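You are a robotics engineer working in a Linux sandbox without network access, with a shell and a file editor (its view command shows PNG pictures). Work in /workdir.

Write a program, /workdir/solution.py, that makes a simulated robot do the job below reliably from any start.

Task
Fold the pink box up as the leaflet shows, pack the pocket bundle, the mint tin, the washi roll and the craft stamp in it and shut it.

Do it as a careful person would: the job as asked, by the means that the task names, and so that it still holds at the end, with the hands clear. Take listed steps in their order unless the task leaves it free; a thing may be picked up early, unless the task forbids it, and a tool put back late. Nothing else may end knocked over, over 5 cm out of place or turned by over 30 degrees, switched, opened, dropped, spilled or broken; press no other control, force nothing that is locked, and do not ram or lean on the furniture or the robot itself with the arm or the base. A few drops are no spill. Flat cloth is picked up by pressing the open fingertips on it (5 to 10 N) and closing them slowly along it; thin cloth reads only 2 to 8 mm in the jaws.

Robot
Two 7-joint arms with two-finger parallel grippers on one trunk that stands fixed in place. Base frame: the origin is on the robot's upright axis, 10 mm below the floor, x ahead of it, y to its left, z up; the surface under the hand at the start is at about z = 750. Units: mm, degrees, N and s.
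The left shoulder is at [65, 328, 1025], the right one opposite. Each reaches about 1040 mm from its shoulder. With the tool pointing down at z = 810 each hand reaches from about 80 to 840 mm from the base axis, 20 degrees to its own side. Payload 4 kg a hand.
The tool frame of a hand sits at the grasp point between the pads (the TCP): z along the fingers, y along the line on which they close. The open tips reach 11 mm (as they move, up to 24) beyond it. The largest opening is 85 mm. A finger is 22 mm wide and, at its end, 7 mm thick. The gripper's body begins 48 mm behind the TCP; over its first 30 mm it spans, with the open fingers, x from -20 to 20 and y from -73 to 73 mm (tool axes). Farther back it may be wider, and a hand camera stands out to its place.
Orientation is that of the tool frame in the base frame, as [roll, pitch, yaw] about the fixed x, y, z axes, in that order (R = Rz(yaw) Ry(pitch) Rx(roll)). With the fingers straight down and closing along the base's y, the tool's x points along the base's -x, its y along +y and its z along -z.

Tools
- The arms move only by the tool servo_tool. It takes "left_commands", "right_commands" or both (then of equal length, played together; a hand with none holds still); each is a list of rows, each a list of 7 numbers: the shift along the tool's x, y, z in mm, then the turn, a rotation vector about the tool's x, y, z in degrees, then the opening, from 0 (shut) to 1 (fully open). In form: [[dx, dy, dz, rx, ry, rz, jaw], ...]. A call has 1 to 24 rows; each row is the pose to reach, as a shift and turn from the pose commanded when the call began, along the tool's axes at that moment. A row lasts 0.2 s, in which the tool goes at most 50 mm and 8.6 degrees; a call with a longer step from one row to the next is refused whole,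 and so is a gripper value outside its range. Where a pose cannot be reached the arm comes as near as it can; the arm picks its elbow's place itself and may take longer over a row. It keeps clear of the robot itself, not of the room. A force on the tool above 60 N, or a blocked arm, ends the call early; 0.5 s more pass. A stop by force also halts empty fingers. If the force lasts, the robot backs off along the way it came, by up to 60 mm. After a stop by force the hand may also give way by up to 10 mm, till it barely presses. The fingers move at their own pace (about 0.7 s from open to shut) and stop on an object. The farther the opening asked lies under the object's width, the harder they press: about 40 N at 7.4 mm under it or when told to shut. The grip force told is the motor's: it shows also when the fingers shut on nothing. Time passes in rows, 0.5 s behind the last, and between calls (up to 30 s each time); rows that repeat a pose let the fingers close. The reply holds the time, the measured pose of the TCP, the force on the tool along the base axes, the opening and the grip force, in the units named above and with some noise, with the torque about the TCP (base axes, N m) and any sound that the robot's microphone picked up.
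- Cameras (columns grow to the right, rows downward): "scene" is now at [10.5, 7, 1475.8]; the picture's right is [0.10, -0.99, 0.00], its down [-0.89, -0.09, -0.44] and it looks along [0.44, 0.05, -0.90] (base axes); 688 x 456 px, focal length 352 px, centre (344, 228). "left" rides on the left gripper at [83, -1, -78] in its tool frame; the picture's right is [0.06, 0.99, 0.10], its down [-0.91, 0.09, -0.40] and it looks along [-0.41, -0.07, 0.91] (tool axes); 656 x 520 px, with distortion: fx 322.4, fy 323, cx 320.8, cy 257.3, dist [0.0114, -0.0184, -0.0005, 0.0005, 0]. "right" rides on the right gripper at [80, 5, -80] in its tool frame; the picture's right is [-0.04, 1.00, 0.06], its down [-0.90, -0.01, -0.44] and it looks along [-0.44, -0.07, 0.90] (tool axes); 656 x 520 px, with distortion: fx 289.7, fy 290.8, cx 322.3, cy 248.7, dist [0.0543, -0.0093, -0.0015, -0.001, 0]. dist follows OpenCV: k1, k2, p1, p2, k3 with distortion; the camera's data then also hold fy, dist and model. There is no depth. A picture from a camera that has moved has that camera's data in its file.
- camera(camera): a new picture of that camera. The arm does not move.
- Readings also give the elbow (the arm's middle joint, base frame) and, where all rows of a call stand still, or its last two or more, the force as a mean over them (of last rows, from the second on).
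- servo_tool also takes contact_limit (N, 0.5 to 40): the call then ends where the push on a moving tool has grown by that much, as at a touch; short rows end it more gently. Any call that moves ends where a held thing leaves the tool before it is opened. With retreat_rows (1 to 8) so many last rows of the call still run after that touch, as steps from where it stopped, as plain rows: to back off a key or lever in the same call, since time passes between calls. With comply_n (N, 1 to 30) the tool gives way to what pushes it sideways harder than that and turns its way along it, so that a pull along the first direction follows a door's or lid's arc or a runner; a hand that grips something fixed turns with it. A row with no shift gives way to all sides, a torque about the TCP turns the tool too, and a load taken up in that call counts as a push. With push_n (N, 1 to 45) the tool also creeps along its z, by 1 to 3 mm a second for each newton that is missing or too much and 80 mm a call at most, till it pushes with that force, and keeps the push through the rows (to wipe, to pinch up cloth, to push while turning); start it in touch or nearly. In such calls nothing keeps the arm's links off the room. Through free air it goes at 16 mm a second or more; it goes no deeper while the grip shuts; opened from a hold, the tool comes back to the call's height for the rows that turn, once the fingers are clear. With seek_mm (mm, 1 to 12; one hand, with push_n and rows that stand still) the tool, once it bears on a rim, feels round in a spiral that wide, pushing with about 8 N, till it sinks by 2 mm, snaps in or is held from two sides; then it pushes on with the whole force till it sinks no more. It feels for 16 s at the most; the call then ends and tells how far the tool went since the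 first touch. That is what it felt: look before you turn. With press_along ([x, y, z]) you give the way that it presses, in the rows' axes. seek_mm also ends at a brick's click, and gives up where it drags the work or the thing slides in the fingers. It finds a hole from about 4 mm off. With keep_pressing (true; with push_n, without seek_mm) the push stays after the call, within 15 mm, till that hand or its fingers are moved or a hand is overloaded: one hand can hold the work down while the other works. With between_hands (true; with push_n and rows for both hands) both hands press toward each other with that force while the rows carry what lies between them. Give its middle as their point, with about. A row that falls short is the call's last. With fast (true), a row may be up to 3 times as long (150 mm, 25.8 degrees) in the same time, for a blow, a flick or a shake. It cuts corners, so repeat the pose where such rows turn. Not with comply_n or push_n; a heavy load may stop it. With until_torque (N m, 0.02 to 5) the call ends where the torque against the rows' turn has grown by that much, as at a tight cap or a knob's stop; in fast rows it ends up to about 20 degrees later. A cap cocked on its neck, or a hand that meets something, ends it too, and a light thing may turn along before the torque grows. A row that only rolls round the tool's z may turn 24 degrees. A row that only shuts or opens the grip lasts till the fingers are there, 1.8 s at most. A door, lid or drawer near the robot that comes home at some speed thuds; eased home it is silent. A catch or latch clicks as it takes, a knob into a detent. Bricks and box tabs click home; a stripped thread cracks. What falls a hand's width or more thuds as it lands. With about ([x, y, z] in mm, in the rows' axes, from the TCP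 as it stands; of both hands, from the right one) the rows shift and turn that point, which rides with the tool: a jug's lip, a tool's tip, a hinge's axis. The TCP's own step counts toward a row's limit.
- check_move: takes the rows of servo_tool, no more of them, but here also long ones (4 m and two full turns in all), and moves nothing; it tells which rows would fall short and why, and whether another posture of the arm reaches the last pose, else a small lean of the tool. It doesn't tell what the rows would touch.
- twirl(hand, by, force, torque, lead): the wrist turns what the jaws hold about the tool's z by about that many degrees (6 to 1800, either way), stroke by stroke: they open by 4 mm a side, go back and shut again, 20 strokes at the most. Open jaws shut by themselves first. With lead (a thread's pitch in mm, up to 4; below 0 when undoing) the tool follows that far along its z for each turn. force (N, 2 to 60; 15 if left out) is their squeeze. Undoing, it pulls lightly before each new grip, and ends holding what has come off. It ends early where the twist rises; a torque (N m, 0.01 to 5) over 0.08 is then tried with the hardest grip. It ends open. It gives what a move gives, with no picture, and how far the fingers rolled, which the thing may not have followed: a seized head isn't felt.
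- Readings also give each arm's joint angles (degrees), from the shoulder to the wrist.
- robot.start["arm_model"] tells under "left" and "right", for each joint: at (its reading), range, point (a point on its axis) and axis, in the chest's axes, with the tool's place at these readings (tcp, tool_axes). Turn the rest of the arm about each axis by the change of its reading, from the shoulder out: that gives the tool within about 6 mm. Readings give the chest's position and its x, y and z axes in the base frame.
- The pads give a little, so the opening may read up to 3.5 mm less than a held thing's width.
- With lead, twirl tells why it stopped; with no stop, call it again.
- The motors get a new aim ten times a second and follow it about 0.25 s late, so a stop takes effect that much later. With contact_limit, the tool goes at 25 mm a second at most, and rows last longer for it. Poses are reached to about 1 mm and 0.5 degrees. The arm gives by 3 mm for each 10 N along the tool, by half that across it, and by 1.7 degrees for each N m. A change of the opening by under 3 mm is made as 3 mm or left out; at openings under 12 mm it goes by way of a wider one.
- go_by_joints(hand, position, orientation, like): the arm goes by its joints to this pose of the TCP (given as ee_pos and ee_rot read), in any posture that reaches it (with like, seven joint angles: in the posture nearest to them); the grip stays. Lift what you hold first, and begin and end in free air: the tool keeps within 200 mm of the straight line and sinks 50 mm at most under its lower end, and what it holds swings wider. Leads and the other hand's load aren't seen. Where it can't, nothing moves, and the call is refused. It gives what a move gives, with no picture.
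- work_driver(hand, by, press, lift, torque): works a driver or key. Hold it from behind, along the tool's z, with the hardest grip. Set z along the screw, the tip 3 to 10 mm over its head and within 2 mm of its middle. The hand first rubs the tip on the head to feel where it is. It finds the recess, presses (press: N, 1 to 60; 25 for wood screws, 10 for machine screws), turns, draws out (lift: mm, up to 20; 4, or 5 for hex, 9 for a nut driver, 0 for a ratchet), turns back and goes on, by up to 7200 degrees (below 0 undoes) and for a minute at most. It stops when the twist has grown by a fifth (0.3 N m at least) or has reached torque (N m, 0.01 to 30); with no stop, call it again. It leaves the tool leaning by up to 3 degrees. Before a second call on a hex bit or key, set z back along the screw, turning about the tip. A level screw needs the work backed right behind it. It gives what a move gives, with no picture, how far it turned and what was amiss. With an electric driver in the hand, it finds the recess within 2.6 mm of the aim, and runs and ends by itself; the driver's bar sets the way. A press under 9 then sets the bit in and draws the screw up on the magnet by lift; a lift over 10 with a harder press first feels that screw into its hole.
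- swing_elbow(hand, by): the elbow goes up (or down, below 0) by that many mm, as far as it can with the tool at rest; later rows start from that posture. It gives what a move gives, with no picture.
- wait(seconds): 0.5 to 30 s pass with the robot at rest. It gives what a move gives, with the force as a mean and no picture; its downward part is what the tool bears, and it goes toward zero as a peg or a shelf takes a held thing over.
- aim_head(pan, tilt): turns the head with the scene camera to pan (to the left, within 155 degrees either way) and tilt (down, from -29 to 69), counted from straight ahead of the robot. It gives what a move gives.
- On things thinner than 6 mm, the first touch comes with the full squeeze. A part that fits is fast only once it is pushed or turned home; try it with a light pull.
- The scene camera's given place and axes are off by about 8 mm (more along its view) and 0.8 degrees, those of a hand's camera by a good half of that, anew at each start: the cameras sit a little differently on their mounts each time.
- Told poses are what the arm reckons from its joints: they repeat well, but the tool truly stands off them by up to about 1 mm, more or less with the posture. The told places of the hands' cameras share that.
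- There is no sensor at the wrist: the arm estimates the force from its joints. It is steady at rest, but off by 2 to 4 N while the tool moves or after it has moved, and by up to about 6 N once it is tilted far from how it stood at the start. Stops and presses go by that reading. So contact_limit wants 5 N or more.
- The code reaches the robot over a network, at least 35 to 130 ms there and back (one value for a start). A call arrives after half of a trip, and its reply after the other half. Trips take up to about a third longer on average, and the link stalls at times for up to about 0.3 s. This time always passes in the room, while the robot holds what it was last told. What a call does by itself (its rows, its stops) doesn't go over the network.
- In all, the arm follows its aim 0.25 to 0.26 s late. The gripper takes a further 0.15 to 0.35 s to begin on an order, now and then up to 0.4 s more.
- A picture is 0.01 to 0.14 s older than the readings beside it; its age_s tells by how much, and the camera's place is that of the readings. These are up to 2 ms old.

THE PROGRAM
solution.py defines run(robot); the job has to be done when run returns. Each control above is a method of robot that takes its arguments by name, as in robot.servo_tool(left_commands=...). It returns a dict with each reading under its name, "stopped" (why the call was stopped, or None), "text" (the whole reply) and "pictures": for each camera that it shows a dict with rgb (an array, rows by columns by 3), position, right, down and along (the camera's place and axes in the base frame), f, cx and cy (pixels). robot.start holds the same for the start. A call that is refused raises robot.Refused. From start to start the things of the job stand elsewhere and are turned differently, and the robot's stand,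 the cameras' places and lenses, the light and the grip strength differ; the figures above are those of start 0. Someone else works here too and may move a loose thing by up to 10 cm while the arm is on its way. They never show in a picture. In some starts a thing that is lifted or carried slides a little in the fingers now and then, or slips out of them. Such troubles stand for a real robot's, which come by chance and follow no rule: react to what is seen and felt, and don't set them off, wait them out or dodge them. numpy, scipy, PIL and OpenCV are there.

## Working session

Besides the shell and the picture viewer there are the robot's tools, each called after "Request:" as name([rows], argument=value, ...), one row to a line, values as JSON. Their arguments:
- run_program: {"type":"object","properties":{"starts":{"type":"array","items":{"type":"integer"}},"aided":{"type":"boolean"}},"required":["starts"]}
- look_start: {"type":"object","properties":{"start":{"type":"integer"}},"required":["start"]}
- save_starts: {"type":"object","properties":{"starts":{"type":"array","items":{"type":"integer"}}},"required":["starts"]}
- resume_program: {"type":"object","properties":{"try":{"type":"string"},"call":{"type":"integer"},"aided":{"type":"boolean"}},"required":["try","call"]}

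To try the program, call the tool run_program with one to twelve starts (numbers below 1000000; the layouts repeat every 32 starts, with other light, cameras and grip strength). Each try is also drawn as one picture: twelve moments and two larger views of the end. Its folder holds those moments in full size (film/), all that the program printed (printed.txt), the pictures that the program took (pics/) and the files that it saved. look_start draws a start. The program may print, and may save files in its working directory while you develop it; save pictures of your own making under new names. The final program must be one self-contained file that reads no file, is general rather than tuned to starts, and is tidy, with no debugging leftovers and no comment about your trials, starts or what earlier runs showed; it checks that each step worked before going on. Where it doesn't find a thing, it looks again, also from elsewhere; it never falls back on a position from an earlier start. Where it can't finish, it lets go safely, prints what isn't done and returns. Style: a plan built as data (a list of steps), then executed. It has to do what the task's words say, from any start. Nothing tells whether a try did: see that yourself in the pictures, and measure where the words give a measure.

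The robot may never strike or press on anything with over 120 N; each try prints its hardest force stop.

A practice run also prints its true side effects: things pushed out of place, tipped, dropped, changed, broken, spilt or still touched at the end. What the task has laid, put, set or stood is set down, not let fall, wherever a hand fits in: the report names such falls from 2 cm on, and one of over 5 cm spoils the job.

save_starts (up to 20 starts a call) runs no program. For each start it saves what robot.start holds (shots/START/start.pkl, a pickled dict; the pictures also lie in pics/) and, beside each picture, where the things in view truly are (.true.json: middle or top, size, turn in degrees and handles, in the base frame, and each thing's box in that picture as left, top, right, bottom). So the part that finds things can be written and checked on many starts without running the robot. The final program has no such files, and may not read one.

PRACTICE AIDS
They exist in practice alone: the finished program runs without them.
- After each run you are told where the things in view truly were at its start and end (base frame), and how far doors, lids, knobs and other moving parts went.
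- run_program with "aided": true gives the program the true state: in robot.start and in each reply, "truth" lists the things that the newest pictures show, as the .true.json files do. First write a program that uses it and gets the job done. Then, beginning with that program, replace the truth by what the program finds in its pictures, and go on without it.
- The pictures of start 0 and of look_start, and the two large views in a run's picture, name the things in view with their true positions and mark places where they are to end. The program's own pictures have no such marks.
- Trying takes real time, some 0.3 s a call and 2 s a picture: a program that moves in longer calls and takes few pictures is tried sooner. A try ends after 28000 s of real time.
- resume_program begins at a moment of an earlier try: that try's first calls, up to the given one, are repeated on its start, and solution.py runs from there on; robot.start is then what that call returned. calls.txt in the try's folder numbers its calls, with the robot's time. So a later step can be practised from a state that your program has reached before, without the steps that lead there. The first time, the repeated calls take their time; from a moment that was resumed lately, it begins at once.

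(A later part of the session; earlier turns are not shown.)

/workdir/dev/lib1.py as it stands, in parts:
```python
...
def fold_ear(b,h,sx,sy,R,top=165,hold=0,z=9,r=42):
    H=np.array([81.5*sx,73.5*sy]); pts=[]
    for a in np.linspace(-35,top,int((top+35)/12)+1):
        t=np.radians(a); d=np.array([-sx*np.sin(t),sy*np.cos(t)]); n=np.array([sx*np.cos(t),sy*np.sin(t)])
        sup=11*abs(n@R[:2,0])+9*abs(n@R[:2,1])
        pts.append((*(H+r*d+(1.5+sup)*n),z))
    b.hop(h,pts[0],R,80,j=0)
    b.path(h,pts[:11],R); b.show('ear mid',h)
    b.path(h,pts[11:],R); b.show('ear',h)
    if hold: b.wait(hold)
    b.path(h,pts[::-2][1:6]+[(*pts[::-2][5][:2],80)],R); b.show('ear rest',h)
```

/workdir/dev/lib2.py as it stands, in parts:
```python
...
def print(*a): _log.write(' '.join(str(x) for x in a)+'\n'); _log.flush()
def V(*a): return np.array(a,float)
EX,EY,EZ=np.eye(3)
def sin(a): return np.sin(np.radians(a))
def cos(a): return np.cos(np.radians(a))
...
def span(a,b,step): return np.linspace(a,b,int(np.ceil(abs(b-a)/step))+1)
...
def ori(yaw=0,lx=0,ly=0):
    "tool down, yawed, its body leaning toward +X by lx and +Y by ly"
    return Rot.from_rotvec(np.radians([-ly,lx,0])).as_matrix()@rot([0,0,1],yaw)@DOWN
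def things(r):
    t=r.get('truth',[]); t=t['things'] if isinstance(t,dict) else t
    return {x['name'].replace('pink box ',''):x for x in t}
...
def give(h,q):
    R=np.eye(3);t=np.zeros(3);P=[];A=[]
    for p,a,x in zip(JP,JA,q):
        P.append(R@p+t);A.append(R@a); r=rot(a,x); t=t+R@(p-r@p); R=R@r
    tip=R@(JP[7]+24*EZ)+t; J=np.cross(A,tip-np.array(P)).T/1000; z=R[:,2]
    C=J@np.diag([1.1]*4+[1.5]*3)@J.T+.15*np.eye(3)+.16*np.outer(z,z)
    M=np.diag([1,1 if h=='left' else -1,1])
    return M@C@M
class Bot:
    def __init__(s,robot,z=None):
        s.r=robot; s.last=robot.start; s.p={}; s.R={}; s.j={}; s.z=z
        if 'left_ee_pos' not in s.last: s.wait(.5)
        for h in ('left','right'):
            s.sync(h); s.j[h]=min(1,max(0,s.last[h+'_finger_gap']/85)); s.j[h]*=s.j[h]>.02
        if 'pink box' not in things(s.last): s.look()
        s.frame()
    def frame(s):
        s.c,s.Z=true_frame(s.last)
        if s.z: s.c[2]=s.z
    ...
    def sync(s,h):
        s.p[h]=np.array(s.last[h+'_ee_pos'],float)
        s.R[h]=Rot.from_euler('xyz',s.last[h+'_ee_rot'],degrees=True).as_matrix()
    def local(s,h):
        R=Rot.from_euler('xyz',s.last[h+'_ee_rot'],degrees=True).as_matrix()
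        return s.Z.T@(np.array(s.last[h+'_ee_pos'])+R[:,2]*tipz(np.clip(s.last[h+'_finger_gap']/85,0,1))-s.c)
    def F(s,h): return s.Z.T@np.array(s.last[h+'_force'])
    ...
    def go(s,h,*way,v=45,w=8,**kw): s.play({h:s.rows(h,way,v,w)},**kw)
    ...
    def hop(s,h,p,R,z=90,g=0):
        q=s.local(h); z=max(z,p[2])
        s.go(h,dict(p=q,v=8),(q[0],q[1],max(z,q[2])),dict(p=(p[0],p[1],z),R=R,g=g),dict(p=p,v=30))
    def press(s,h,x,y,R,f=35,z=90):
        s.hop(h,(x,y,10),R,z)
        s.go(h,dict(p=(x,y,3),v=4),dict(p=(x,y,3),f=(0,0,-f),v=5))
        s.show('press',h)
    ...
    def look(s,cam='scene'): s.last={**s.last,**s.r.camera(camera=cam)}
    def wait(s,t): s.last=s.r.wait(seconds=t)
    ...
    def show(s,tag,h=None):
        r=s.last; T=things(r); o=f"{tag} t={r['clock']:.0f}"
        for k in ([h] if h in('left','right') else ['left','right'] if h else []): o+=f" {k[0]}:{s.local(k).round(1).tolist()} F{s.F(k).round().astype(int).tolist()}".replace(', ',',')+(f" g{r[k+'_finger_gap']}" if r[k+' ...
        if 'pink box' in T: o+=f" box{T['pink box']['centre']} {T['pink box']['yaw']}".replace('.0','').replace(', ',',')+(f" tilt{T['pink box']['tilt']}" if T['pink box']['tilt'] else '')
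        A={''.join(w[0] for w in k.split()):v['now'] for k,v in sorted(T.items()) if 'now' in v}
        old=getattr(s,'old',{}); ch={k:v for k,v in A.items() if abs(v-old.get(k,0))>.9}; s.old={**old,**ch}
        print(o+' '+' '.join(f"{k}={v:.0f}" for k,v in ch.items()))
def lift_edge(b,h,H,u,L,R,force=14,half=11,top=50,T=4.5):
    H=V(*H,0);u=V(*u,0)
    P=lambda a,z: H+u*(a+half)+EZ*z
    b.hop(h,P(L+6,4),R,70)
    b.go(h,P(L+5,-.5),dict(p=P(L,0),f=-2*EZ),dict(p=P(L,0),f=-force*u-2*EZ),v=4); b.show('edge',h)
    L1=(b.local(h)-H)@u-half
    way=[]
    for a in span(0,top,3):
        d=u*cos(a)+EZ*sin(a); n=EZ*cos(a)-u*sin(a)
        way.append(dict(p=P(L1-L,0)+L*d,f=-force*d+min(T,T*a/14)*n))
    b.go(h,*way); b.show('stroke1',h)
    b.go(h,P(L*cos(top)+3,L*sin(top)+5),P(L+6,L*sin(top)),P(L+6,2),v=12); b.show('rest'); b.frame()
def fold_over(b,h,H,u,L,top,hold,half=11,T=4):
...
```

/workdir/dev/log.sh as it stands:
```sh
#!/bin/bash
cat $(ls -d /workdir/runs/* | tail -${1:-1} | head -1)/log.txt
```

Request:
resume_program(try="017_start3", call=3, aided=true)

```text
start 3: the program ran to its end; ended at 151 s after 26 calls; force stops 0; side effects: none; picture: runs/018_start3/film.png
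truly, at the start (base frame, mm): pink box middle [444.0, -170.0, 737.0], turned 177.0 degrees; pocket bundle middle [429.0, 64.0, 745.0], turned -117.0 degrees; pink box inside top [444.0, -172.0, 739.0], turned 177.0 degrees; mint tin middle [495.0, 166.0, 745.0], turned 39.0 degrees; washi roll middle [515.0, 58.0, 745.0], turned 25.0 degrees; craft stamp middle [398.0, 171.0, 746.0], turned 159.0 degrees; pink box back wall middle [439.0, -272.0, 737.0], turned to -0.0 degrees (shut 90.0, open 0.0); pink box left back ear middle [545.0, -276.0, 737.0], turned to 0.0 degrees (shut 90.0, open 0.0); pink box left side middle [550.0, -176.0, 737.0], turned to -0.0 degrees (shut 90.0, open 0.0); pink box lid middle [434.0, -368.0, 737.0], turned to 0.0 degrees (shut 90.0, open 0.0); pink box left lid wing middle [530.0, -375.0, 737.0], turned to 0.0 degrees (shut 90.0, open 0.0); pink box right back ear middle [333.0, -266.0, 737.0], turned to 0.0 degrees (shut 90.0, open 0.0); pink box right side middle [338.0, -165.0, 737.0], turned to -0.0 degrees (shut 90.0, open 0.0); pink box right lid wing middle [338.0, -366.0, 737.0], turned to 0.0 degrees (shut 90.0, open 0.0); pink box front wall middle [449.0, -69.0, 737.0], turned to -0.0 degrees (shut 90.0, open 0.0); pink box left front ear middle [554.0, -73.0, 737.0], turned to -0.0 degrees (shut 90.0, open 0.0)
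truly, at the end (base frame, mm): pink box middle [442.0, -170.0, 737.0], turned 177.0 degrees; pocket bundle middle [429.0, 64.0, 745.0], turned -117.0 degrees; pink box inside top [442.0, -172.0, 739.0], turned 177.0 degrees; mint tin middle [495.0, 166.0, 745.0], turned 39.0 degrees; washi roll middle [515.0, 58.0, 745.0], turned 25.0 degrees; craft stamp middle [398.0, 171.0, 746.0], turned 159.0 degrees; pink box left side middle [528.0, -174.0, 762.0], turned to 80.8 degrees (shut 90.0, open 0.0); pink box right side middle [356.0, -166.0, 761.0], turned to 78.2 degrees (shut 90.0, open 0.0); pink box left back ear middle [526.0, -275.0, 761.0], turned to -5.3 degrees (shut 90.0, open 0.0); pink box left front ear middle [535.0, -72.0, 761.0], turned to -5.3 degrees (shut 90.0, open 0.0); pink box right front ear middle [360.0, -64.0, 761.0], turned to 0.0 degrees (shut 90.0, open 0.0); pink box front wall middle [447.0, -69.0, 737.0], turned to 0.0 degrees (shut 90.0, open 0.0); pink box wall top middle [448.0, -41.0, 737.0], turned to -0.0 degrees (shut 90.0, open 0.0); pink box inner wall middle [449.0, -14.0, 737.0], turned to -0.0 degrees (shut 90.0, open 0.0); pink box right back ear middle [351.0, -267.0, 761.0], turned to 0.0 degrees (shut 90.0, open 0.0); pink box back wall middle [438.0, -272.0, 737.0], turned to -0.0 degrees (shut 90.0, open 0.0)
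truly, parts that move: pink box back wall turns from 90 (shut) to 0 (open) degrees: -0 at the start, -0 to -0 on the way, -0 at the end; pink box left back ear turns from 90 (shut) to 0 (open) degrees: 0 at the start, -19 to 0 on the way, -5.3 at the end; pink box left side turns from 90 (shut) to 0 (open) degrees: -0 at the start, -0 to 143.1 on the way, 80.8 at the end; pink box lid turns from 90 (shut) to 0 (open) degrees: 0 at the start, 0 to 0 on the way, 0 at the end; pink box left lid wing turns from 90 (shut) to 0 (open) degrees: 0 at the start, 0 to 0 on the way, 0 at the end; pink box right back ear turns from 90 (shut) to 0 (open) degrees: 0 at the start, 0 to 0 on the way, 0 at the end; pink box right side turns from 90 (shut) to 0 (open) degrees: -0 at the start, -0 to 131.6 on the way, 78.2 at the end; pink box right lid wing turns from 90 (shut) to 0 (open) degrees: 0 at the start, 0 to 0 on the way, 0 at the end
```

```bash
cd /workdir && dev/log.sh; tail -3 $(ls -d runs/*|tail -1)/calls.txt | cut -c1-100
```

```text
press t=21 l:[23.4,28.9,3.2] F[-2,2,38] box[444,-170,737] 177 
edge t=27 r:[-142.0,0.4,0.3] F[-13,0,3] box[444,-170,737] 177 
stroke1 t=31 r:[-124.6,0.1,37.5] F[-13,-2,12] box[444,-171,737] 177 rs=50
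rest t=33 box[444,-171,737] 177 rs=21
stroke2 t=36 r:[-69.9,1.1,29.1] F[-2,1,3] box[444,-171,737] 177 rs=131
held t=67 r:[-69.5,0.7,29.1] F[-1,0,3] box[445,-171,737] 178 
rest t=69 box[445,-171,737] 178 rs=78
w t=72 box[445,-171,737] 178 
press t=76 l:[-26.2,29.2,3.8] F[2,0,37] box[444,-171,737] 178 
edge t=84 r:[140.3,-0.6,-0.1] F[12,-2,6] box[444,-171,737] 178 
stroke1 t=88 r:[123.3,-1.3,36.9] F[14,-2,10] box[443,-171,737] 177 ls=49
rest t=90 box[443,-171,737] 177 ls=20
stroke2 t=94 r:[66.1,-0.7,24.8] F[7,-2,12] box[443,-171,737] 177 lbe=-8 lfe=-8 ls=140
held t=97 r:[64.6,-0.7,23.4] F[6,-2,10] box[443,-171,737] 177 lbe=-19 lfe=-19 ls=143
rest t=99 box[443,-171,737] 177 lbe=-5 lfe=-5 ls=81
w t=102 box[443,-171,737] 177 
w t=108 box[443,-171,737] 177 
w t=118 box[443,-171,737] 177 
w t=149 box[443,-171,737] 177 
27 148.8 s wait
28 150.8 s servo_tool
29 150.9 s camera
```

```bash
cd /workdir && cat >> dev/lib2.py <<'E'
def fold_ear(b,h,sx,sy,top=150,hold=0,z=7,r=42,turn=True):
    H=V(81.5*sx,73.5*sy,z); way=[]
    for a in span(-30,top,10):
        yaw=-sx*sy*(180-top)*np.clip((a-45)/45,0,1)*turn
        R=ori(yaw)
        d=V(-sx*sin(a),sy*cos(a),0); n=V(sx*cos(a),sy*sin(a),0)
        sup=11*abs(n@R[:,0])+12*abs(n@R[:,1])
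        way.append(dict(p=H+r*d+(1.5+sup)*n,R=R,f=-n*2))
    b.hop(h,way[0]['p'],ori(),75)
    b.go(h,*way[:8]); b.show('ear 40',h)
    b.go(h,*way[8:13]); b.show('ear 90',h)
    b.go(h,*way[13:]); b.show('ear',h)
    if hold: b.wait(hold)
    back=way[:8:-2]
    b.go(h,*back,dict(p=V(*back[-1]['p'][:2],75))); b.show('ear rest'); b.frame()
E
cat dev/lib2.py > solution.py; cat >> solution.py <<'E'
def run(robot):
    b=Bot(robot,735.8)
    b.press('left',-25,35,ori(0,-5,20),z=15,f=25)
    b.hop('right',(120,0,30),ori(),70)
    fold_over(b,'right',(81.5,0),(1,0),49,152,20)
    fold_ear(b,'right',1,-1,150,3)
    b.press('left',25,35,ori(0,5,20),z=15,f=25)
    b.hop('right',(-140,-120,75),ori(),70)
    b.hop('right',(-120,0,30),ori(),70)
    fold_over(b,'right',(-81.5,0),(-1,0),49,155,10)
    fold_ear(b,'right',-1,-1,150,3,turn=False)
    b.hop('left',(0,150,75),ori(),75)
    b.press('right',0,-35,ori(0,0,-20),f=15,z=75)
    fold_ear(b,'left',1,1,150,3)
    fold_ear(b,'left',-1,1,160,3)
    b.hop('left',(0,250,150),ori(),75)
    b.look()
E
```

```text
(no output)
```

Request:
resume_program(try="018_start3", call=29, aided=true)

```text
start 3: the program ran to its end; ended at 273 s after 42 calls; force stops 0; side effects: swap box is still touched; picture: runs/019_start3/film.png
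truly, at the start (base frame, mm): pink box middle [444.0, -170.0, 737.0], turned 177.0 degrees; pocket bundle middle [429.0, 64.0, 745.0], turned -117.0 degrees; pink box inside top [444.0, -172.0, 739.0], turned 177.0 degrees; mint tin middle [495.0, 166.0, 745.0], turned 39.0 degrees; washi roll middle [515.0, 58.0, 745.0], turned 25.0 degrees; craft stamp middle [398.0, 171.0, 746.0], turned 159.0 degrees; pink box back wall middle [439.0, -272.0, 737.0], turned to -0.0 degrees (shut 90.0, open 0.0); pink box left back ear middle [545.0, -276.0, 737.0], turned to 0.0 degrees (shut 90.0, open 0.0); pink box left side middle [550.0, -176.0, 737.0], turned to -0.0 degrees (shut 90.0, open 0.0); pink box lid middle [434.0, -368.0, 737.0], turned to 0.0 degrees (shut 90.0, open 0.0); pink box left lid wing middle [530.0, -375.0, 737.0], turned to 0.0 degrees (shut 90.0, open 0.0); pink box right back ear middle [333.0, -266.0, 737.0], turned to 0.0 degrees (shut 90.0, open 0.0); pink box right side middle [338.0, -165.0, 737.0], turned to -0.0 degrees (shut 90.0, open 0.0); pink box right lid wing middle [338.0, -366.0, 737.0], turned to 0.0 degrees (shut 90.0, open 0.0); pink box front wall middle [449.0, -69.0, 737.0], turned to -0.0 degrees (shut 90.0, open 0.0); pink box left front ear middle [554.0, -73.0, 737.0], turned to -0.0 degrees (shut 90.0, open 0.0)
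truly, at the end (base frame, mm): pink box middle [443.0, -173.0, 737.0], turned 177.0 degrees; pocket bundle middle [429.0, 64.0, 745.0], turned -117.0 degrees; pink box inside top [443.0, -174.0, 739.0], turned 177.0 degrees; mint tin middle [495.0, 166.0, 745.0], turned 39.0 degrees; washi roll middle [515.0, 58.0, 745.0], turned 25.0 degrees; craft stamp middle [398.0, 171.0, 746.0], turned 159.0 degrees; pink box back wall middle [439.0, -274.0, 737.0], turned to 0.0 degrees (shut 90.0, open 0.0); pink box right back ear middle [384.0, -245.0, 764.0], turned to 85.9 degrees (shut 90.0, open 0.0); pink box left back ear middle [497.0, -250.0, 765.0], turned to 87.0 degrees (shut 90.0, open 0.0); pink box right side middle [360.0, -169.0, 762.0], turned to 85.4 degrees (shut 90.0, open 0.0); pink box left side middle [528.0, -176.0, 762.0], turned to 82.2 degrees (shut 90.0, open 0.0); pink box right front ear middle [392.0, -99.0, 764.0], turned to 94.3 degrees (shut 90.0, open 0.0); pink box left front ear middle [503.0, -101.0, 766.0], turned to 88.9 degrees (shut 90.0, open 0.0); pink box front wall middle [448.0, -71.0, 737.0], turned to 0.0 degrees (shut 90.0, open 0.0); pink box lid middle [434.0, -370.0, 737.0], turned to -0.0 degrees (shut 90.0, open 0.0); pink box wall top middle [449.0, -43.0, 737.0], turned to 0.0 degrees (shut 90.0, open 0.0)
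truly, parts that move: pink box back wall turns from 90 (shut) to 0 (open) degrees: -0 at the start, -0 to -0 on the way, 0 at the end; pink box left back ear turns from 90 (shut) to 0 (open) degrees: 0 at the start, -27.9 to 152.8 on the way, 87 at the end; pink box left side turns from 90 (shut) to 0 (open) degrees: -0 at the start, -0 to 146.6 on the way, 82.2 at the end; pink box lid turns from 90 (shut) to 0 (open) degrees: 0 at the start, 0 to 0.1 on the way, -0 at the end; pink box left lid wing turns from 90 (shut) to 0 (open) degrees: 0 at the start, 0 to 0 on the way, 0 at the end; pink box right back ear turns from 90 (shut) to 0 (open) degrees: 0 at the start, -48.3 to 150.8 on the way, 85.9 at the end; pink box right side turns from 90 (shut) to 0 (open) degrees: -0 at the start, -0 to 151.7 on the way, 85.4 at the end; pink box right lid wing turns from 90 (shut) to 0 (open) degrees: 0 at the start, 0 to 0 on the way, 0 at the end
```

```bash
cd /workdir && cat > dev/log.sh <<'E'
#!/bin/bash
d=$(ls -d /workdir/runs/* | tail -${1:-1} | head -1)
cat $d/log.txt; tail -1 $d/calls.txt; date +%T
E
dev/log.sh
```

```text
press t=154 l:[-24.5,35.2,3.8] F[1,1,26] box[442,-171,737] 177 lbe=-5 lfe=-5 ls=81 rs=78
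stroke2 t=160 r:[64.0,0.4,24.1] F[7,-1,13] box[442,-171,737] 177 lbe=-17 lfe=-17 ls=143
held t=181 r:[62.2,0.1,22.4] F[5,-2,12] box[442,-171,737] 177 lbe=-28 lfe=-28 ls=147
rest t=183 box[442,-171,737] 177 lbe=-13 lfe=-13 ls=88
ear 40 t=187 r:[67.7,-116.8,7.9] F[4,-3,1] box[442,-171,737] 177 lbe=34 ls=94
ear 90 t=189 r:[38.2,-89.7,7.3] F[1,-2,2] box[441,-171,737] 177 lbe=90 ls=92
ear t=191 r:[50.6,-42.7,8.0] F[0,-3,2] box[441,-171,737] 177 lbe=153 ls=86
ear rest t=197 box[441,-171,737] 177 lbe=87
press t=201 l:[25.2,35.0,3.5] F[0,3,28] box[441,-171,737] 177 
stroke2 t=209 r:[-62.8,0.5,24.0] F[-9,0,20] box[441,-171,737] 177 rbe=-18 rfe=-19 rs=144
held t=220 r:[-59.8,0.4,19.9] F[-3,0,10] box[441,-171,737] 177 rbe=-48 rfe=-48 rs=152
rest t=222 box[441,-171,737] 177 rbe=-25 rfe=-25 rs=90
ear 40 t=226 r:[-69.7,-117.1,7.7] F[-6,-4,4] box[442,-171,737] 177 rbe=32 rs=94
ear 90 t=228 r:[-40.4,-87.2,8.9] F[-2,-5,4] box[443,-171,737] 177 rbe=92 rs=92
ear t=230 r:[-47.4,-44.6,7.9] F[1,-1,4] box[443,-170,737] 177 rbe=151
ear rest t=236 box[443,-171,737] 177 rbe=86 rs=87
press t=242 r:[0.1,-35.2,3.0] F[1,-3,18] box[443,-170,737] 177 
ear 40 t=246 l:[66.9,115.8,7.8] F[3,2,1] box[443,-170,737] 177 lfe=40 ls=92
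ear 90 t=248 l:[40.8,91.3,8.6] F[3,5,6] box[441,-171,737] 178 lfe=88
ear t=250 l:[51.5,43.1,8.4] F[0,0,0] box[441,-171,737] 178 lfe=154 ls=83
ear rest t=257 box[441,-171,737] 178 lfe=89
ear 40 t=261 l:[-67.1,116.2,8.3] F[0,0,2] box[442,-171,737] 178 rfe=38 rs=92
ear 90 t=263 l:[-42.1,93.1,8.9] F[-5,10,8] box[443,-172,737] 177 rfe=83
ear t=265 l:[-56.7,37.7,6.6] F[2,1,1] box[443,-173,737] 177 rfe=165 rs=86
ear rest t=271 box[443,-173,737] 177 rfe=94
71 273.3 s camera
01:59:48
```

```bash
cd /workdir && ls runs/019_start3/film runs/019_start3/pics
```

```text
runs/019_start3/film:
00_0s.png
01_15s.png
02_33s.png
03_74s.png
04_88s.png
05_108s.png
06_149s.png
07_181s.png
08_203s.png
09_233s.png
10_273s.png
11_273s.png

runs/019_start3/pics:
044_scene.json
044_scene.png
095_scene.json
095_scene.png
```

View /workdir/runs/019_start3/film.png

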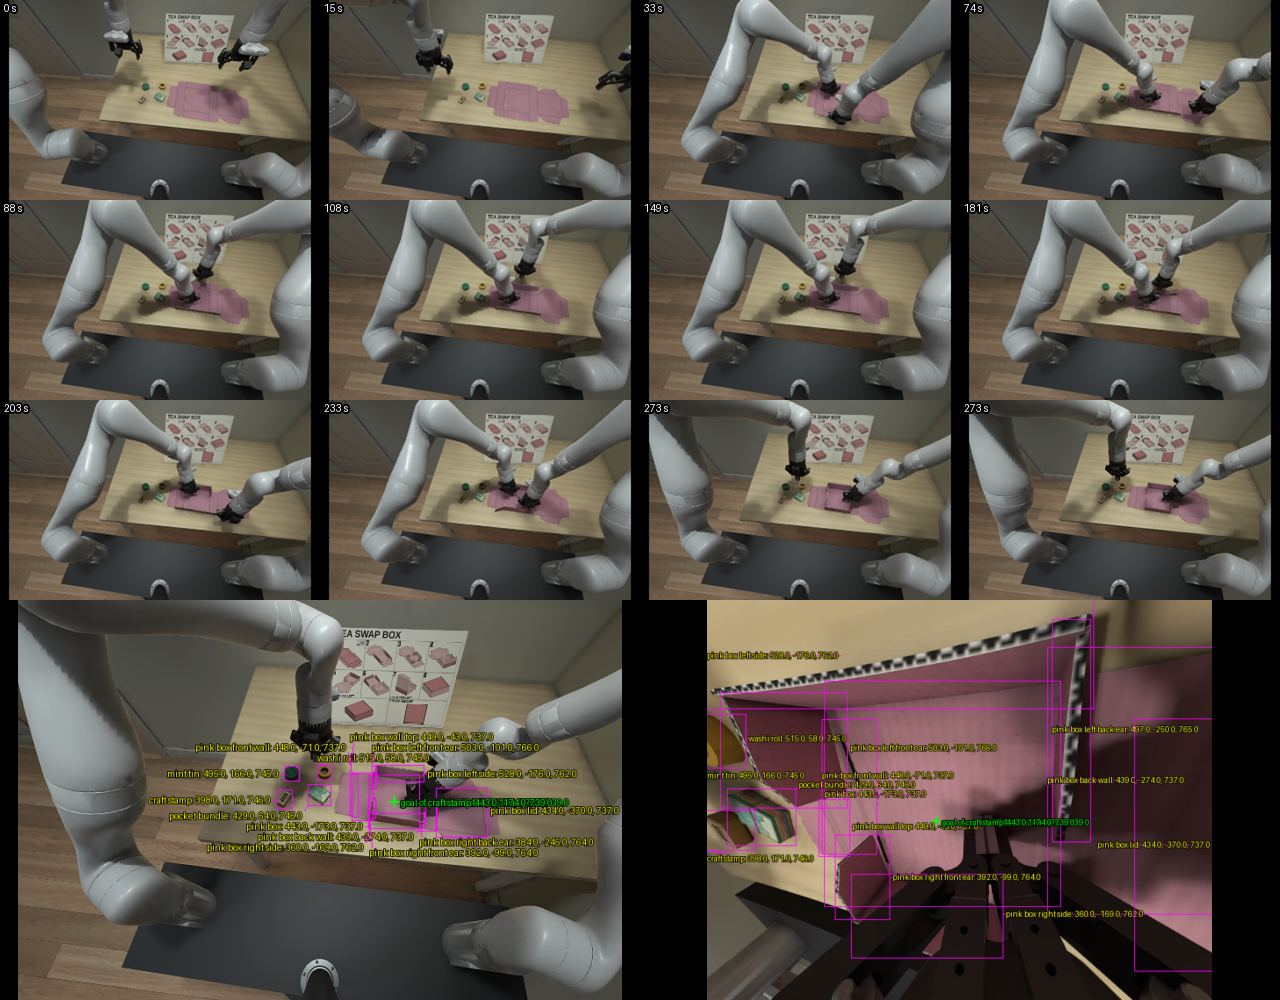

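```bash
cd /workdir && cat dev/lib2.py > solution.py; cat >> solution.py <<'E'
def run(robot):
    b=Bot(robot,735.8); h='left'
    b.hop(h,(0,150,110),ori(),75); b.look('left'); print(list(things(b.last)))
    b.press('right',0,-45,ori(0,0,-22),f=28,z=10)
    lift_edge(b,h,(0,76.5),(0,1),102,ori(0),force=9,half=7,top=36,T=2.3)
    P=lambda a,z,g=0: V(0,76.5+a+7+g/2,z)
    b.go(h,*[P(102*cos(a)+1.5*sin(a),max(1.5,102*sin(a)-10)) for a in span(10,60,5)]); b.show('60',h)
    b.go(h,*[P(90*cos(a)+1.5*sin(a),90*sin(a)) for a in span(60,90,5)]); b.show('90',h)
    for a in span(90,180,15)[1:]:
        b.go(h,dict(p=P(42*cos(a)+1.5*sin(a),50.5+42*sin(a)-1.5*cos(a)),f=4*(EZ*cos(a)-EY*sin(a)),v=5)); b.show(f'top{a}',h)
    b.wait(4)
    b.go(h,P(-35,70),P(-35,110),v=10); b.show('rest')
    b.look('right');b.look()
E
```

```text
(no output)
```

Request:
resume_program(try="019_start3", call=71, aided=true)

```text
start 3: the program ran to its end; ended at 307 s after 20 calls; force stops 0; side effects: swap box is still touched; picture: runs/020_start3/film.png
truly, at the start (base frame, mm): pink box middle [444.0, -170.0, 737.0], turned 177.0 degrees; pocket bundle middle [429.0, 64.0, 745.0], turned -117.0 degrees; pink box inside top [444.0, -172.0, 739.0], turned 177.0 degrees; mint tin middle [495.0, 166.0, 745.0], turned 39.0 degrees; washi roll middle [515.0, 58.0, 745.0], turned 25.0 degrees; craft stamp middle [398.0, 171.0, 746.0], turned 159.0 degrees; pink box back wall middle [439.0, -272.0, 737.0], turned to -0.0 degrees (shut 90.0, open 0.0); pink box left back ear middle [545.0, -276.0, 737.0], turned to 0.0 degrees (shut 90.0, open 0.0); pink box left side middle [550.0, -176.0, 737.0], turned to -0.0 degrees (shut 90.0, open 0.0); pink box lid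 middle [434.0, -368.0, 737.0], turned to 0.0 degrees (shut 90.0, open 0.0); pink box left lid wing middle [530.0, -375.0, 737.0], turned to 0.0 degrees (shut 90.0, open 0.0); pink box right back ear middle [333.0, -266.0, 737.0], turned to 0.0 degrees (shut 90.0, open 0.0); pink box right side middle [338.0, -165.0, 737.0], turned to -0.0 degrees (shut 90.0, open 0.0); pink box right lid wing middle [338.0, -366.0, 737.0], turned to 0.0 degrees (shut 90.0, open 0.0); pink box front wall middle [449.0, -69.0, 737.0], turned to -0.0 degrees (shut 90.0, open 0.0); pink box left front ear middle [554.0, -73.0, 737.0], turned to -0.0 degrees (shut 90.0, open 0.0)
truly, at the end (base frame, mm): pink box middle [442.0, -177.0, 737.0], turned 177.0 degrees; pocket bundle middle [429.0, 64.0, 745.0], turned -117.0 degrees; pink box inside top [442.0, -179.0, 739.0], turned 177.0 degrees; mint tin middle [495.0, 166.0, 745.0], turned 39.0 degrees; washi roll middle [515.0, 58.0, 745.0], turned 25.0 degrees; craft stamp middle [398.0, 171.0, 746.0], turned 159.0 degrees; pink box back wall middle [437.0, -278.0, 737.0], turned to 0.0 degrees (shut 90.0, open 0.0); pink box right back ear middle [382.0, -250.0, 764.0], turned to 85.9 degrees (shut 90.0, open 0.0); pink box left back ear middle [496.0, -255.0, 765.0], turned to 86.9 degrees (shut 90.0, open 0.0); pink box right side middle [358.0, -173.0, 762.0], turned to 85.4 degrees (shut 90.0, open 0.0); pink box left side middle [527.0, -181.0, 762.0], turned to 82.2 degrees (shut 90.0, open 0.0); pink box right front ear middle [391.0, -104.0, 764.0], turned to 94.2 degrees (shut 90.0, open 0.0); pink box left front ear middle [501.0, -106.0, 766.0], turned to 88.8 degrees (shut 90.0, open 0.0); pink box front wall middle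 [447.0, -76.0, 738.0], turned to 2.4 degrees (shut 90.0, open 0.0); pink box lid middle [433.0, -374.0, 737.0], turned to -0.0 degrees (shut 90.0, open 0.0); pink box wall top middle [448.0, -48.0, 739.0], turned to -1.6 degrees (shut 90.0, open 0.0)
truly, parts that move: pink box back wall turns from 90 (shut) to 0 (open) degrees: -0 at the start, -0 to -0 on the way, 0 at the end; pink box left back ear turns from 90 (shut) to 0 (open) degrees: 0 at the start, -27.9 to 152.8 on the way, 86.9 at the end; pink box left side turns from 90 (shut) to 0 (open) degrees: -0 at the start, -0 to 146.6 on the way, 82.2 at the end; pink box lid turns from 90 (shut) to 0 (open) degrees: 0 at the start, 0 to 0.1 on the way, -0 at the end; pink box left lid wing turns from 90 (shut) to 0 (open) degrees: 0 at the start, 0 to 0 on the way, 0 at the end; pink box right back ear turns from 90 (shut) to 0 (open) degrees: 0 at the start, -48.3 to 150.8 on the way, 85.9 at the end; pink box right side turns from 90 (shut) to 0 (open) degrees: -0 at the start, -0 to 151.7 on the way, 85.4 at the end; pink box right lid wing turns from 90 (shut) to 0 (open) degrees: 0 at the start, 0 to 0 on the way, 0 at the end
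```

```bash
cd /workdir && dev/log.sh
```

```text
['pink box', 'pocket bundle', 'inside', 'mint tin', 'washi roll', 'craft stamp', 'back wall', 'right back ear', 'left back ear', 'right side', 'left side', 'right front ear', 'left front ear', 'inner wall', 'wall top', 'front wall']
press t=278 r:[-3.2,-42.9,2.7] F[1,-2,49] box[442,-177,737] 177 lbe=87 lfe=89 ls=82 rbe=86 rfe=94 rs=85
edge t=282 l:[-0.6,180.8,-0.0] F[1,4,2] box[442,-177,737] 177 
stroke1 t=285 l:[-1.5,155.6,58.7] F[0,0,0] box[442,-177,737] 177 fw=2 iw=-1 wt=-2
rest t=288 box[442,-177,737] 177 
60 t=291 l:[-0.3,135.8,77.8] F[2,0,-1] box[442,-177,737] 177 
90 t=293 l:[0.3,85.2,89.2] F[1,0,0] box[442,-177,737] 177 
top105.0 t=294 l:[-1.4,71.1,89.8] F[-1,0,0] box[442,-177,737] 177 
top120.0 t=295 l:[-1.2,61.9,85.4] F[0,1,1] box[442,-177,737] 177 
top135.0 t=296 l:[-0.7,53.4,78.6] F[1,1,0] box[442,-177,737] 177 
top150.0 t=298 l:[-1.3,47.1,69.2] F[0,0,1] box[442,-177,737] 177 
top165.0 t=299 l:[-1.1,43.7,58.9] F[0,1,0] box[442,-177,737] 177 
top180.0 t=300 l:[-1.0,43.0,47.6] F[1,0,0] box[442,-177,737] 177 
rest t=307 box[442,-177,737] 177 
91 307.1 s camera
02:04:29
```

```bash
cd /workdir && python3 - <<'E'
s=open('dev/lib2.py').read(); old=s
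s=s.replace("""    L1=(b.local(h)-H)@u-half
""","""    L1=L
    for i in range(3):
        L0,L1=L1,(b.local(h)-H)@u-half
        if L0-L1<1.2: break
        b.go(h,dict(p=P(L1,0),f=-force*u-2*EZ),v=4); b.show('edge',h)
""")
s=s.replace("""            s.sync(h); s.j[h]=min(""","""            s.sync(h)
            if np.linalg.norm(s.last[h+'_force'])>5: s.p[h]-=give(h,s.last[h+'_joint angles'])@s.last[h+'_force']
            s.j[h]=min(""")
open('dev/lib2.py','w').write(s)
r=open('solution.py').read()[len(old):]
r=r.replace("f=28,z=10)","f=28,z=15); b.frame()").replace("force=9","force=10")
open('solution.py','w').write(s+r)
E
```

```text
(no output)
```

Request:
resume_program(try="019_start3", call=71, aided=true)

```text
start 3: the program ran to its end; ended at 307 s after 20 calls; force stops 0; side effects: swap box is still touched; picture: runs/021_start3/film.png
truly, at the start (base frame, mm): pink box middle [444.0, -170.0, 737.0], turned 177.0 degrees; pocket bundle middle [429.0, 64.0, 745.0], turned -117.0 degrees; pink box inside top [444.0, -172.0, 739.0], turned 177.0 degrees; mint tin middle [495.0, 166.0, 745.0], turned 39.0 degrees; washi roll middle [515.0, 58.0, 745.0], turned 25.0 degrees; craft stamp middle [398.0, 171.0, 746.0], turned 159.0 degrees; pink box back wall middle [439.0, -272.0, 737.0], turned to -0.0 degrees (shut 90.0, open 0.0); pink box left back ear middle [545.0, -276.0, 737.0], turned to 0.0 degrees (shut 90.0, open 0.0); pink box left side middle [550.0, -176.0, 737.0], turned to -0.0 degrees (shut 90.0, open 0.0); pink box lid middle [434.0, -368.0, 737.0], turned to 0.0 degrees (shut 90.0, open 0.0); pink box left lid wing middle [530.0, -375.0, 737.0], turned to 0.0 degrees (shut 90.0, open 0.0); pink box right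 back ear middle [333.0, -266.0, 737.0], turned to 0.0 degrees (shut 90.0, open 0.0); pink box right side middle [338.0, -165.0, 737.0], turned to -0.0 degrees (shut 90.0, open 0.0); pink box right lid wing middle [338.0, -366.0, 737.0], turned to 0.0 degrees (shut 90.0, open 0.0); pink box front wall middle [449.0, -69.0, 737.0], turned to -0.0 degrees (shut 90.0, open 0.0); pink box left front ear middle [554.0, -73.0, 737.0], turned to -0.0 degrees (shut 90.0, open 0.0)
truly, at the end (base frame, mm): pink box middle [443.0, -173.0, 737.0], turned 177.0 degrees; pocket bundle middle [429.0, 64.0, 745.0], turned -117.0 degrees; pink box inside top [443.0, -174.0, 739.0], turned 177.0 degrees; mint tin middle [495.0, 166.0, 745.0], turned 39.0 degrees; washi roll middle [515.0, 58.0, 745.0], turned 25.0 degrees; craft stamp middle [398.0, 171.0, 746.0], turned 159.0 degrees; pink box back wall middle [438.0, -274.0, 737.0], turned to 0.0 degrees (shut 90.0, open 0.0); pink box left back ear middle [497.0, -250.0, 765.0], turned to 86.9 degrees (shut 90.0, open 0.0); pink box right back ear middle [384.0, -245.0, 764.0], turned to 85.9 degrees (shut 90.0, open 0.0); pink box left side middle [528.0, -177.0, 762.0], turned to 82.2 degrees (shut 90.0, open 0.0); pink box right side middle [360.0, -169.0, 762.0], turned to 85.4 degrees (shut 90.0, open 0.0); pink box left front ear middle [502.0, -102.0, 766.0], turned to 88.8 degrees (shut 90.0, open 0.0); pink box right front ear middle [392.0, -99.0, 764.0], turned to 94.3 degrees (shut 90.0, open 0.0); pink box front wall middle [448.0, -71.0, 738.0], turned to 0.8 degrees (shut 90.0, open 0.0); pink box lid middle [434.0, -370.0, 737.0], turned to -0.0 degrees (shut 90.0, open 0.0); pink box wall top middle [449.0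, -44.0, 738.0], turned to -0.0 degrees (shut 90.0, open 0.0)
truly, parts that move: pink box back wall turns from 90 (shut) to 0 (open) degrees: -0 at the start, -0 to -0 on the way, 0 at the end; pink box left back ear turns from 90 (shut) to 0 (open) degrees: 0 at the start, 0 to 87 on the way, 86.9 at the end; pink box left side turns from 90 (shut) to 0 (open) degrees: -0 at the start, -0 to 82.2 on the way, 82.2 at the end; pink box lid turns from 90 (shut) to 0 (open) degrees: 0 at the start, 0 to 0 on the way, -0 at the end; pink box left lid wing turns from 90 (shut) to 0 (open) degrees: 0 at the start, 0 to 0 on the way, 0 at the end; pink box right back ear turns from 90 (shut) to 0 (open) degrees: 0 at the start, 0 to 85.9 on the way, 85.9 at the end; pink box right side turns from 90 (shut) to 0 (open) degrees: -0 at the start, -0 to 85.4 on the way, 85.4 at the end; pink box right lid wing turns from 90 (shut) to 0 (open) degrees: 0 at the start, 0 to 0 on the way, 0 at the end
```

```bash
cd /workdir && dev/log.sh
```

```text
['pink box', 'pocket bundle', 'inside', 'mint tin', 'washi roll', 'craft stamp', 'back wall', 'right back ear', 'left back ear', 'right side', 'left side', 'right front ear', 'left front ear', 'inner wall', 'wall top', 'front wall']
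press t=279 r:[2.2,-46.8,3.1] F[4,-2,26] box[443,-172,737] 177 lbe=87 lfe=89 ls=82 rbe=86 rfe=94 rs=85
edge t=283 l:[1.0,184.9,-0.0] F[2,9,5] box[443,-173,737] 177 
stroke1 t=286 l:[-0.8,158.2,58.3] F[0,1,-1] box[443,-173,737] 177 
rest t=288 box[443,-173,737] 177 
60 t=291 l:[0.1,136.2,76.9] F[1,0,-1] box[443,-173,737] 177 
90 t=293 l:[-0.0,84.7,89.0] F[0,0,0] box[443,-173,737] 177 
top105.0 t=294 l:[-0.4,71.1,89.5] F[-1,1,0] box[443,-173,737] 177 
top120.0 t=296 l:[-1.0,61.1,85.9] F[1,0,0] box[443,-173,737] 177 
top135.0 t=297 l:[-0.9,53.1,78.5] F[1,0,1] box[443,-173,737] 177 
top150.0 t=298 l:[-0.6,47.2,69.3] F[1,1,1] box[443,-173,737] 177 
top165.0 t=299 l:[-0.9,43.4,58.6] F[0,1,0] box[443,-173,737] 177 
top180.0 t=300 l:[-1.5,43.1,47.1] F[1,0,0] box[443,-173,737] 177 
rest t=307 box[443,-173,737] 177 
91 307.1 s camera
02:05:58
```

```bash
cd /workdir && python3 - <<'E'
s=open('dev/lib2.py').read(); old=s
s=s.replace("""    b.go(h,*way); b.show('stroke1',h)
""","""    for i in range(0,len(way),chunk):
        b.go(h,*way[i:i+chunk]); b.show('stroke1',h)
        ok=b.F(h)@u>3
        if not ok: break
""").replace("top=50,T=4.5)","top=50,T=4.5,chunk=24)").replace("P(L+6,2),v=12); b.show('rest'); b.frame()","P(L+6,2),v=12); b.show('rest'); b.frame(); return ok").replace("span(0,top,3)","span(0,top,150/L)")
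open('dev/lib2.py','w').write(s)
r=open('solution.py').read()[len(old):]
r=r.replace("    lift_edge(b,h,(0,76.5),(0,1),102,ori(0),force=10,half=7,top=36,T=2.3)\n","""    if not lift_edge(b,h,(0,76.5),(0,1),102,ori(0),force=10,half=7,top=36,T=2.3,chunk=3):
        if not lift_edge(b,h,(12,76.5),(0,1),102,ori(90),force=10,half=11,top=36,T=2.3,chunk=3): return
        b.hop(h,(0,192,2),ori(0),50)
""")
open('solution.py','w').write(s+r)
E
```

```text
(no output)
```

Request:
resume_program(try="019_start3", call=71, aided=true)

```text
start 3: the program ran to its end; ended at 338 s after 40 calls; force stops 0; side effects: swap box is still touched; picture: runs/022_start3/film.png
truly, at the start (base frame, mm): pink box middle [444.0, -170.0, 737.0], turned 177.0 degrees; pocket bundle middle [429.0, 64.0, 745.0], turned -117.0 degrees; pink box inside top [444.0, -172.0, 739.0], turned 177.0 degrees; mint tin middle [495.0, 166.0, 745.0], turned 39.0 degrees; washi roll middle [515.0, 58.0, 745.0], turned 25.0 degrees; craft stamp middle [398.0, 171.0, 746.0], turned 159.0 degrees; pink box back wall middle [439.0, -272.0, 737.0], turned to -0.0 degrees (shut 90.0, open 0.0); pink box left back ear middle [545.0, -276.0, 737.0], turned to 0.0 degrees (shut 90.0, open 0.0); pink box left side middle [550.0, -176.0, 737.0], turned to -0.0 degrees (shut 90.0, open 0.0); pink box lid middle [434.0, -368.0, 737.0], turned to 0.0 degrees (shut 90.0, open 0.0); pink box left lid wing middle [530.0, -375.0, 737.0], turned to 0.0 degrees (shut 90.0, open 0.0); pink box right back ear middle [333.0, -266.0, 737.0], turned to 0.0 degrees (shut 90.0, open 0.0); pink box right side middle [338.0, -165.0, 737.0], turned to -0.0 degrees (shut 90.0, open 0.0); pink box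 right lid wing middle [338.0, -366.0, 737.0], turned to 0.0 degrees (shut 90.0, open 0.0); pink box front wall middle [449.0, -69.0, 737.0], turned to -0.0 degrees (shut 90.0, open 0.0); pink box left front ear middle [554.0, -73.0, 737.0], turned to -0.0 degrees (shut 90.0, open 0.0)
truly, at the end (base frame, mm): pink box middle [442.0, -173.0, 737.0], turned 177.0 degrees; pocket bundle middle [429.0, 64.0, 745.0], turned -117.0 degrees; pink box inside top [442.0, -175.0, 739.0], turned 177.0 degrees; mint tin middle [495.0, 166.0, 745.0], turned 39.0 degrees; washi roll middle [515.0, 58.0, 745.0], turned 25.0 degrees; craft stamp middle [398.0, 171.0, 746.0], turned 159.0 degrees; pink box back wall middle [438.0, -275.0, 737.0], turned to 0.0 degrees (shut 90.0, open 0.0); pink box left back ear middle [497.0, -251.0, 765.0], turned to 86.9 degrees (shut 90.0, open 0.0); pink box right back ear middle [383.0, -246.0, 764.0], turned to 85.9 degrees (shut 90.0, open 0.0); pink box left side middle [527.0, -177.0, 762.0], turned to 82.2 degrees (shut 90.0, open 0.0); pink box right side middle [359.0, -170.0, 762.0], turned to 85.4 degrees (shut 90.0, open 0.0); pink box left front ear middle [502.0, -102.0, 766.0], turned to 88.8 degrees (shut 90.0, open 0.0); pink box right front ear middle [391.0, -100.0, 764.0], turned to 94.2 degrees (shut 90.0, open 0.0); pink box front wall middle [447.0, -72.0, 739.0], turned to 4.3 degrees (shut 90.0, open 0.0); pink box lid middle [433.0, -370.0, 737.0], turned to -0.0 degrees (shut 90.0, open 0.0); pink box wall top middle [448.0, -44.0, 741.0], turned to 1.3 degrees (shut 90.0, open 0.0)
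truly, parts that move: pink box back wall turns from 90 (shut) to 0 (open) degrees: -0 at the start, -0 to -0 on the way, 0 at the end; pink box left back ear turns from 90 (shut) to 0 (open) degrees: 0 at the start, 0 to 87 on the way, 86.9 at the end; pink box left side turns from 90 (shut) to 0 (open) degrees: -0 at the start, -0 to 82.2 on the way, 82.2 at the end; pink box lid turns from 90 (shut) to 0 (open) degrees: 0 at the start, 0 to 0 on the way, -0 at the end; pink box left lid wing turns from 90 (shut) to 0 (open) degrees: 0 at the start, 0 to 0 on the way, 0 at the end; pink box right back ear turns from 90 (shut) to 0 (open) degrees: 0 at the start, 0 to 85.9 on the way, 85.9 at the end; pink box right side turns from 90 (shut) to 0 (open) degrees: -0 at the start, -0 to 85.4 on the way, 85.4 at the end; pink box right lid wing turns from 90 (shut) to 0 (open) degrees: 0 at the start, 0 to 0 on the way, 0 at the end
```

```bash
cd /workdir && dev/log.sh
```

```text
['pink box', 'pocket bundle', 'inside', 'mint tin', 'washi roll', 'craft stamp', 'back wall', 'right back ear', 'left back ear', 'right side', 'left side', 'right front ear', 'left front ear', 'inner wall', 'wall top', 'front wall']
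press t=279 r:[2.2,-46.8,3.1] F[4,-2,26] box[443,-172,737] 177 lbe=87 lfe=89 ls=82 rbe=86 rfe=94 rs=85
edge t=283 l:[1.0,184.9,-0.0] F[2,9,5] box[443,-173,737] 177 
stroke1 t=284 l:[0.7,184.2,4.6] F[2,9,-1] box[443,-173,737] 177 fw=1 iw=1 wt=1
stroke1 t=285 l:[0.5,183.3,12.8] F[2,8,0] box[443,-173,737] 177 fw=3 iw=4 wt=4
stroke1 t=286 l:[0.5,181.2,20.0] F[1,9,0] box[443,-173,737] 177 fw=5 iw=6 wt=7
stroke1 t=287 l:[0.5,179.0,27.5] F[0,8,0] box[443,-173,737] 177 fw=8 iw=8 wt=9
stroke1 t=289 l:[0.5,176.5,34.2] F[0,9,1] box[443,-173,737] 177 fw=10 iw=10 wt=11
stroke1 t=290 l:[0.4,173.1,41.0] F[2,8,1] box[443,-173,737] 177 fw=13 iw=11 wt=12
stroke1 t=291 l:[0.1,169.6,46.9] F[2,6,0] box[443,-173,737] 177 fw=14 iw=13 wt=14
stroke1 t=292 l:[-1.2,161.1,53.6] F[0,0,-1] box[443,-173,737] 177 fw=1 iw=0 wt=-0
rest t=295 box[443,-173,737] 177 
edge t=301 l:[13.1,190.9,0.1] F[0,12,4] box[443,-173,737] 177 
stroke1 t=302 l:[12.9,190.5,4.5] F[0,10,0] box[443,-173,737] 177 fw=3
stroke1 t=303 l:[13.1,189.8,11.9] F[1,10,0] box[443,-173,737] 177 fw=4 iw=3 wt=4
stroke1 t=305 l:[12.9,188.1,19.6] F[1,10,1] box[443,-174,737] 177 fw=5 iw=6 wt=7
stroke1 t=306 l:[13.0,185.7,27.0] F[0,10,1] box[443,-174,737] 177 fw=7 iw=8 wt=9
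stroke1 t=307 l:[13.1,182.6,33.8] F[0,9,1] box[443,-174,737] 177 fw=9 iw=11 wt=12
stroke1 t=308 l:[13.0,179.3,40.9] F[2,8,1] box[443,-174,737] 177 fw=12 iw=12 wt=13
stroke1 t=309 l:[12.9,175.7,47.8] F[3,7,0] box[443,-174,737] 177 fw=16 iw=13 wt=14
stroke1 t=311 l:[12.9,171.9,53.7] F[2,6,2] box[443,-174,737] 177 fw=19 wt=15
stroke1 t=312 l:[12.7,168.8,58.0] F[2,6,2] box[443,-174,737] 177 fw=22
rest t=315 box[443,-174,737] 177 fw=4 iw=-1 wt=1
60 t=322 l:[0.4,135.0,77.6] F[1,0,0] box[442,-174,737] 177 
90 t=324 l:[0.5,84.7,89.1] F[1,1,0] box[442,-174,737] 177 
top105.0 t=325 l:[-0.5,71.0,89.7] F[2,1,-1] box[442,-174,737] 177 
top120.0 t=327 l:[-0.7,61.6,85.4] F[2,0,0] box[442,-174,737] 177 
top135.0 t=328 l:[-0.6,53.1,78.1] F[1,1,0] box[442,-174,737] 177 
top150.0 t=329 l:[-0.9,46.8,68.9] F[0,0,0] box[442,-173,737] 177 
top165.0 t=330 l:[-0.8,43.0,58.9] F[1,0,1] box[442,-173,737] 177 
top180.0 t=331 l:[-0.7,42.5,47.4] F[0,1,1] box[442,-173,737] 177 
rest t=338 box[442,-173,737] 177 
111 338.2 s camera
02:08:12
```

```bash
cd /workdir && cat dev/lib2.py > solution.py; cat >> solution.py <<'E'
def run(robot):
    b=Bot(robot,735.8); h='left'
    b.hop(h,(0,150,110),ori(),75); b.look('left')
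    b.press('right',0,-45,ori(0,0,-22),f=36,z=15); b.frame()
    if not lift_edge(b,h,(12,128.6),(0,1),50,ori(-90),force=14,top=54,chunk=6): return
    def P(a,z,lean=0,f=(0,0,0)):
        R=ori(-90,0,lean); return dict(p=V(12,76.5+a,z)-11*R[:,0],R=R,f=f)
    b.go(h,P(102,1),P(101,1,0,-4*EY),v=4); b.show('e',h)
    for aa in ((3,6,9),(12,15,18),(22,26,30),(35,40,45),(50,55,60),(65,70,75),(80,85,90)):
        way=[]
        for a in aa:
            r=np.interp(a,[0,10,30,60],[101,97,87,84])
            way.append(P(r*cos(a)+1.5*sin(a),1+r*sin(a),np.interp(a,[0,20,50,90],[0,20,20,0]),-np.interp(a,[0,40],[4,2])*EY))
        b.go(h,*way); b.show(f'a{a}',h)
    for a in span(90,180,15)[1:]:
        b.go(h,P(40*cos(a)+1.5*sin(a),50.5+40*sin(a)-1.5*cos(a),0,4*(EZ*cos(a)-EY*sin(a))),v=5); b.show(f'top{a}',h)
    b.wait(4)
    b.go(h,P(-30,75),P(-10,100),P(-10,115),v=10); b.show('rest')
    b.look('left');b.look()
E
```

```text
(no output)
```

Request:
resume_program(try="019_start3", call=71, aided=true)

```text
start 3: the program ran to its end; ended at 318 s after 29 calls; force stops 0; side effects: swap box is still touched; picture: runs/023_start3/film.png
truly, at the start (base frame, mm): pink box middle [444.0, -170.0, 737.0], turned 177.0 degrees; pocket bundle middle [429.0, 64.0, 745.0], turned -117.0 degrees; pink box inside top [444.0, -172.0, 739.0], turned 177.0 degrees; mint tin middle [495.0, 166.0, 745.0], turned 39.0 degrees; washi roll middle [515.0, 58.0, 745.0], turned 25.0 degrees; craft stamp middle [398.0, 171.0, 746.0], turned 159.0 degrees; pink box back wall middle [439.0, -272.0, 737.0], turned to -0.0 degrees (shut 90.0, open 0.0); pink box left back ear middle [545.0, -276.0, 737.0], turned to 0.0 degrees (shut 90.0, open 0.0); pink box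 left side middle [550.0, -176.0, 737.0], turned to -0.0 degrees (shut 90.0, open 0.0); pink box lid middle [434.0, -368.0, 737.0], turned to 0.0 degrees (shut 90.0, open 0.0); pink box left lid wing middle [530.0, -375.0, 737.0], turned to 0.0 degrees (shut 90.0, open 0.0); pink box right back ear middle [333.0, -266.0, 737.0], turned to 0.0 degrees (shut 90.0, open 0.0); pink box right side middle [338.0, -165.0, 737.0], turned to -0.0 degrees (shut 90.0, open 0.0); pink box right lid wing middle [338.0, -366.0, 737.0], turned to 0.0 degrees (shut 90.0, open 0.0); pink box front wall middle [449.0, -69.0, 737.0], turned to -0.0 degrees (shut 90.0, open 0.0); pink box left front ear middle [554.0, -73.0, 737.0], turned to -0.0 degrees (shut 90.0, open 0.0)
truly, at the end (base frame, mm): pink box middle [443.0, -173.0, 737.0], turned 177.0 degrees; pocket bundle middle [429.0, 64.0, 745.0], turned -117.0 degrees; pink box inside top [443.0, -175.0, 739.0], turned 177.0 degrees; mint tin middle [495.0, 166.0, 745.0], turned 39.0 degrees; washi roll middle [515.0, 58.0, 745.0], turned 25.0 degrees; craft stamp middle [398.0, 171.0, 746.0], turned 159.0 degrees; pink box back wall middle [438.0, -275.0, 737.0], turned to 0.0 degrees (shut 90.0, open 0.0); pink box left back ear middle [497.0, -251.0, 765.0], turned to 86.9 degrees (shut 90.0, open 0.0); pink box right back ear middle [383.0, -246.0, 764.0], turned to 85.9 degrees (shut 90.0, open 0.0); pink box inner wall middle [448.0, -71.0, 806.0], turned to 26.7 degrees (shut 90.0, open 0.0); pink box left side middle [527.0, -178.0, 762.0], turned to 83.2 degrees (shut 90.0, open 0.0); pink box wall top middle [448.0, -66.0, 779.0], turned to 24.2 degrees (shut 90.0, open 0.0); pink box right side middle [359.0, -169.0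, 762.0], turned to 84.9 degrees (shut 90.0, open 0.0); pink box left front ear middle [502.0, -102.0, 765.0], turned to 88.9 degrees (shut 90.0, open 0.0); pink box front wall middle [447.0, -82.0, 757.0], turned to 52.0 degrees (shut 90.0, open 0.0); pink box right front ear middle [392.0, -100.0, 764.0], turned to 94.3 degrees (shut 90.0, open 0.0)
truly, parts that move: pink box back wall turns from 90 (shut) to 0 (open) degrees: -0 at the start, -0 to -0 on the way, 0 at the end; pink box left back ear turns from 90 (shut) to 0 (open) degrees: 0 at the start, 0 to 87 on the way, 86.9 at the end; pink box left side turns from 90 (shut) to 0 (open) degrees: -0 at the start, -0 to 83.2 on the way, 83.2 at the end; pink box lid turns from 90 (shut) to 0 (open) degrees: 0 at the start, 0 to 0 on the way, -0 at the end; pink box left lid wing turns from 90 (shut) to 0 (open) degrees: 0 at the start, 0 to 0 on the way, 0 at the end; pink box right back ear turns from 90 (shut) to 0 (open) degrees: 0 at the start, 0 to 85.9 on the way, 85.9 at the end; pink box right side turns from 90 (shut) to 0 (open) degrees: -0 at the start, -0 to 85.4 on the way, 84.9 at the end; pink box right lid wing turns from 90 (shut) to 0 (open) degrees: 0 at the start, 0 to 0 on the way, 0 at the end
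```

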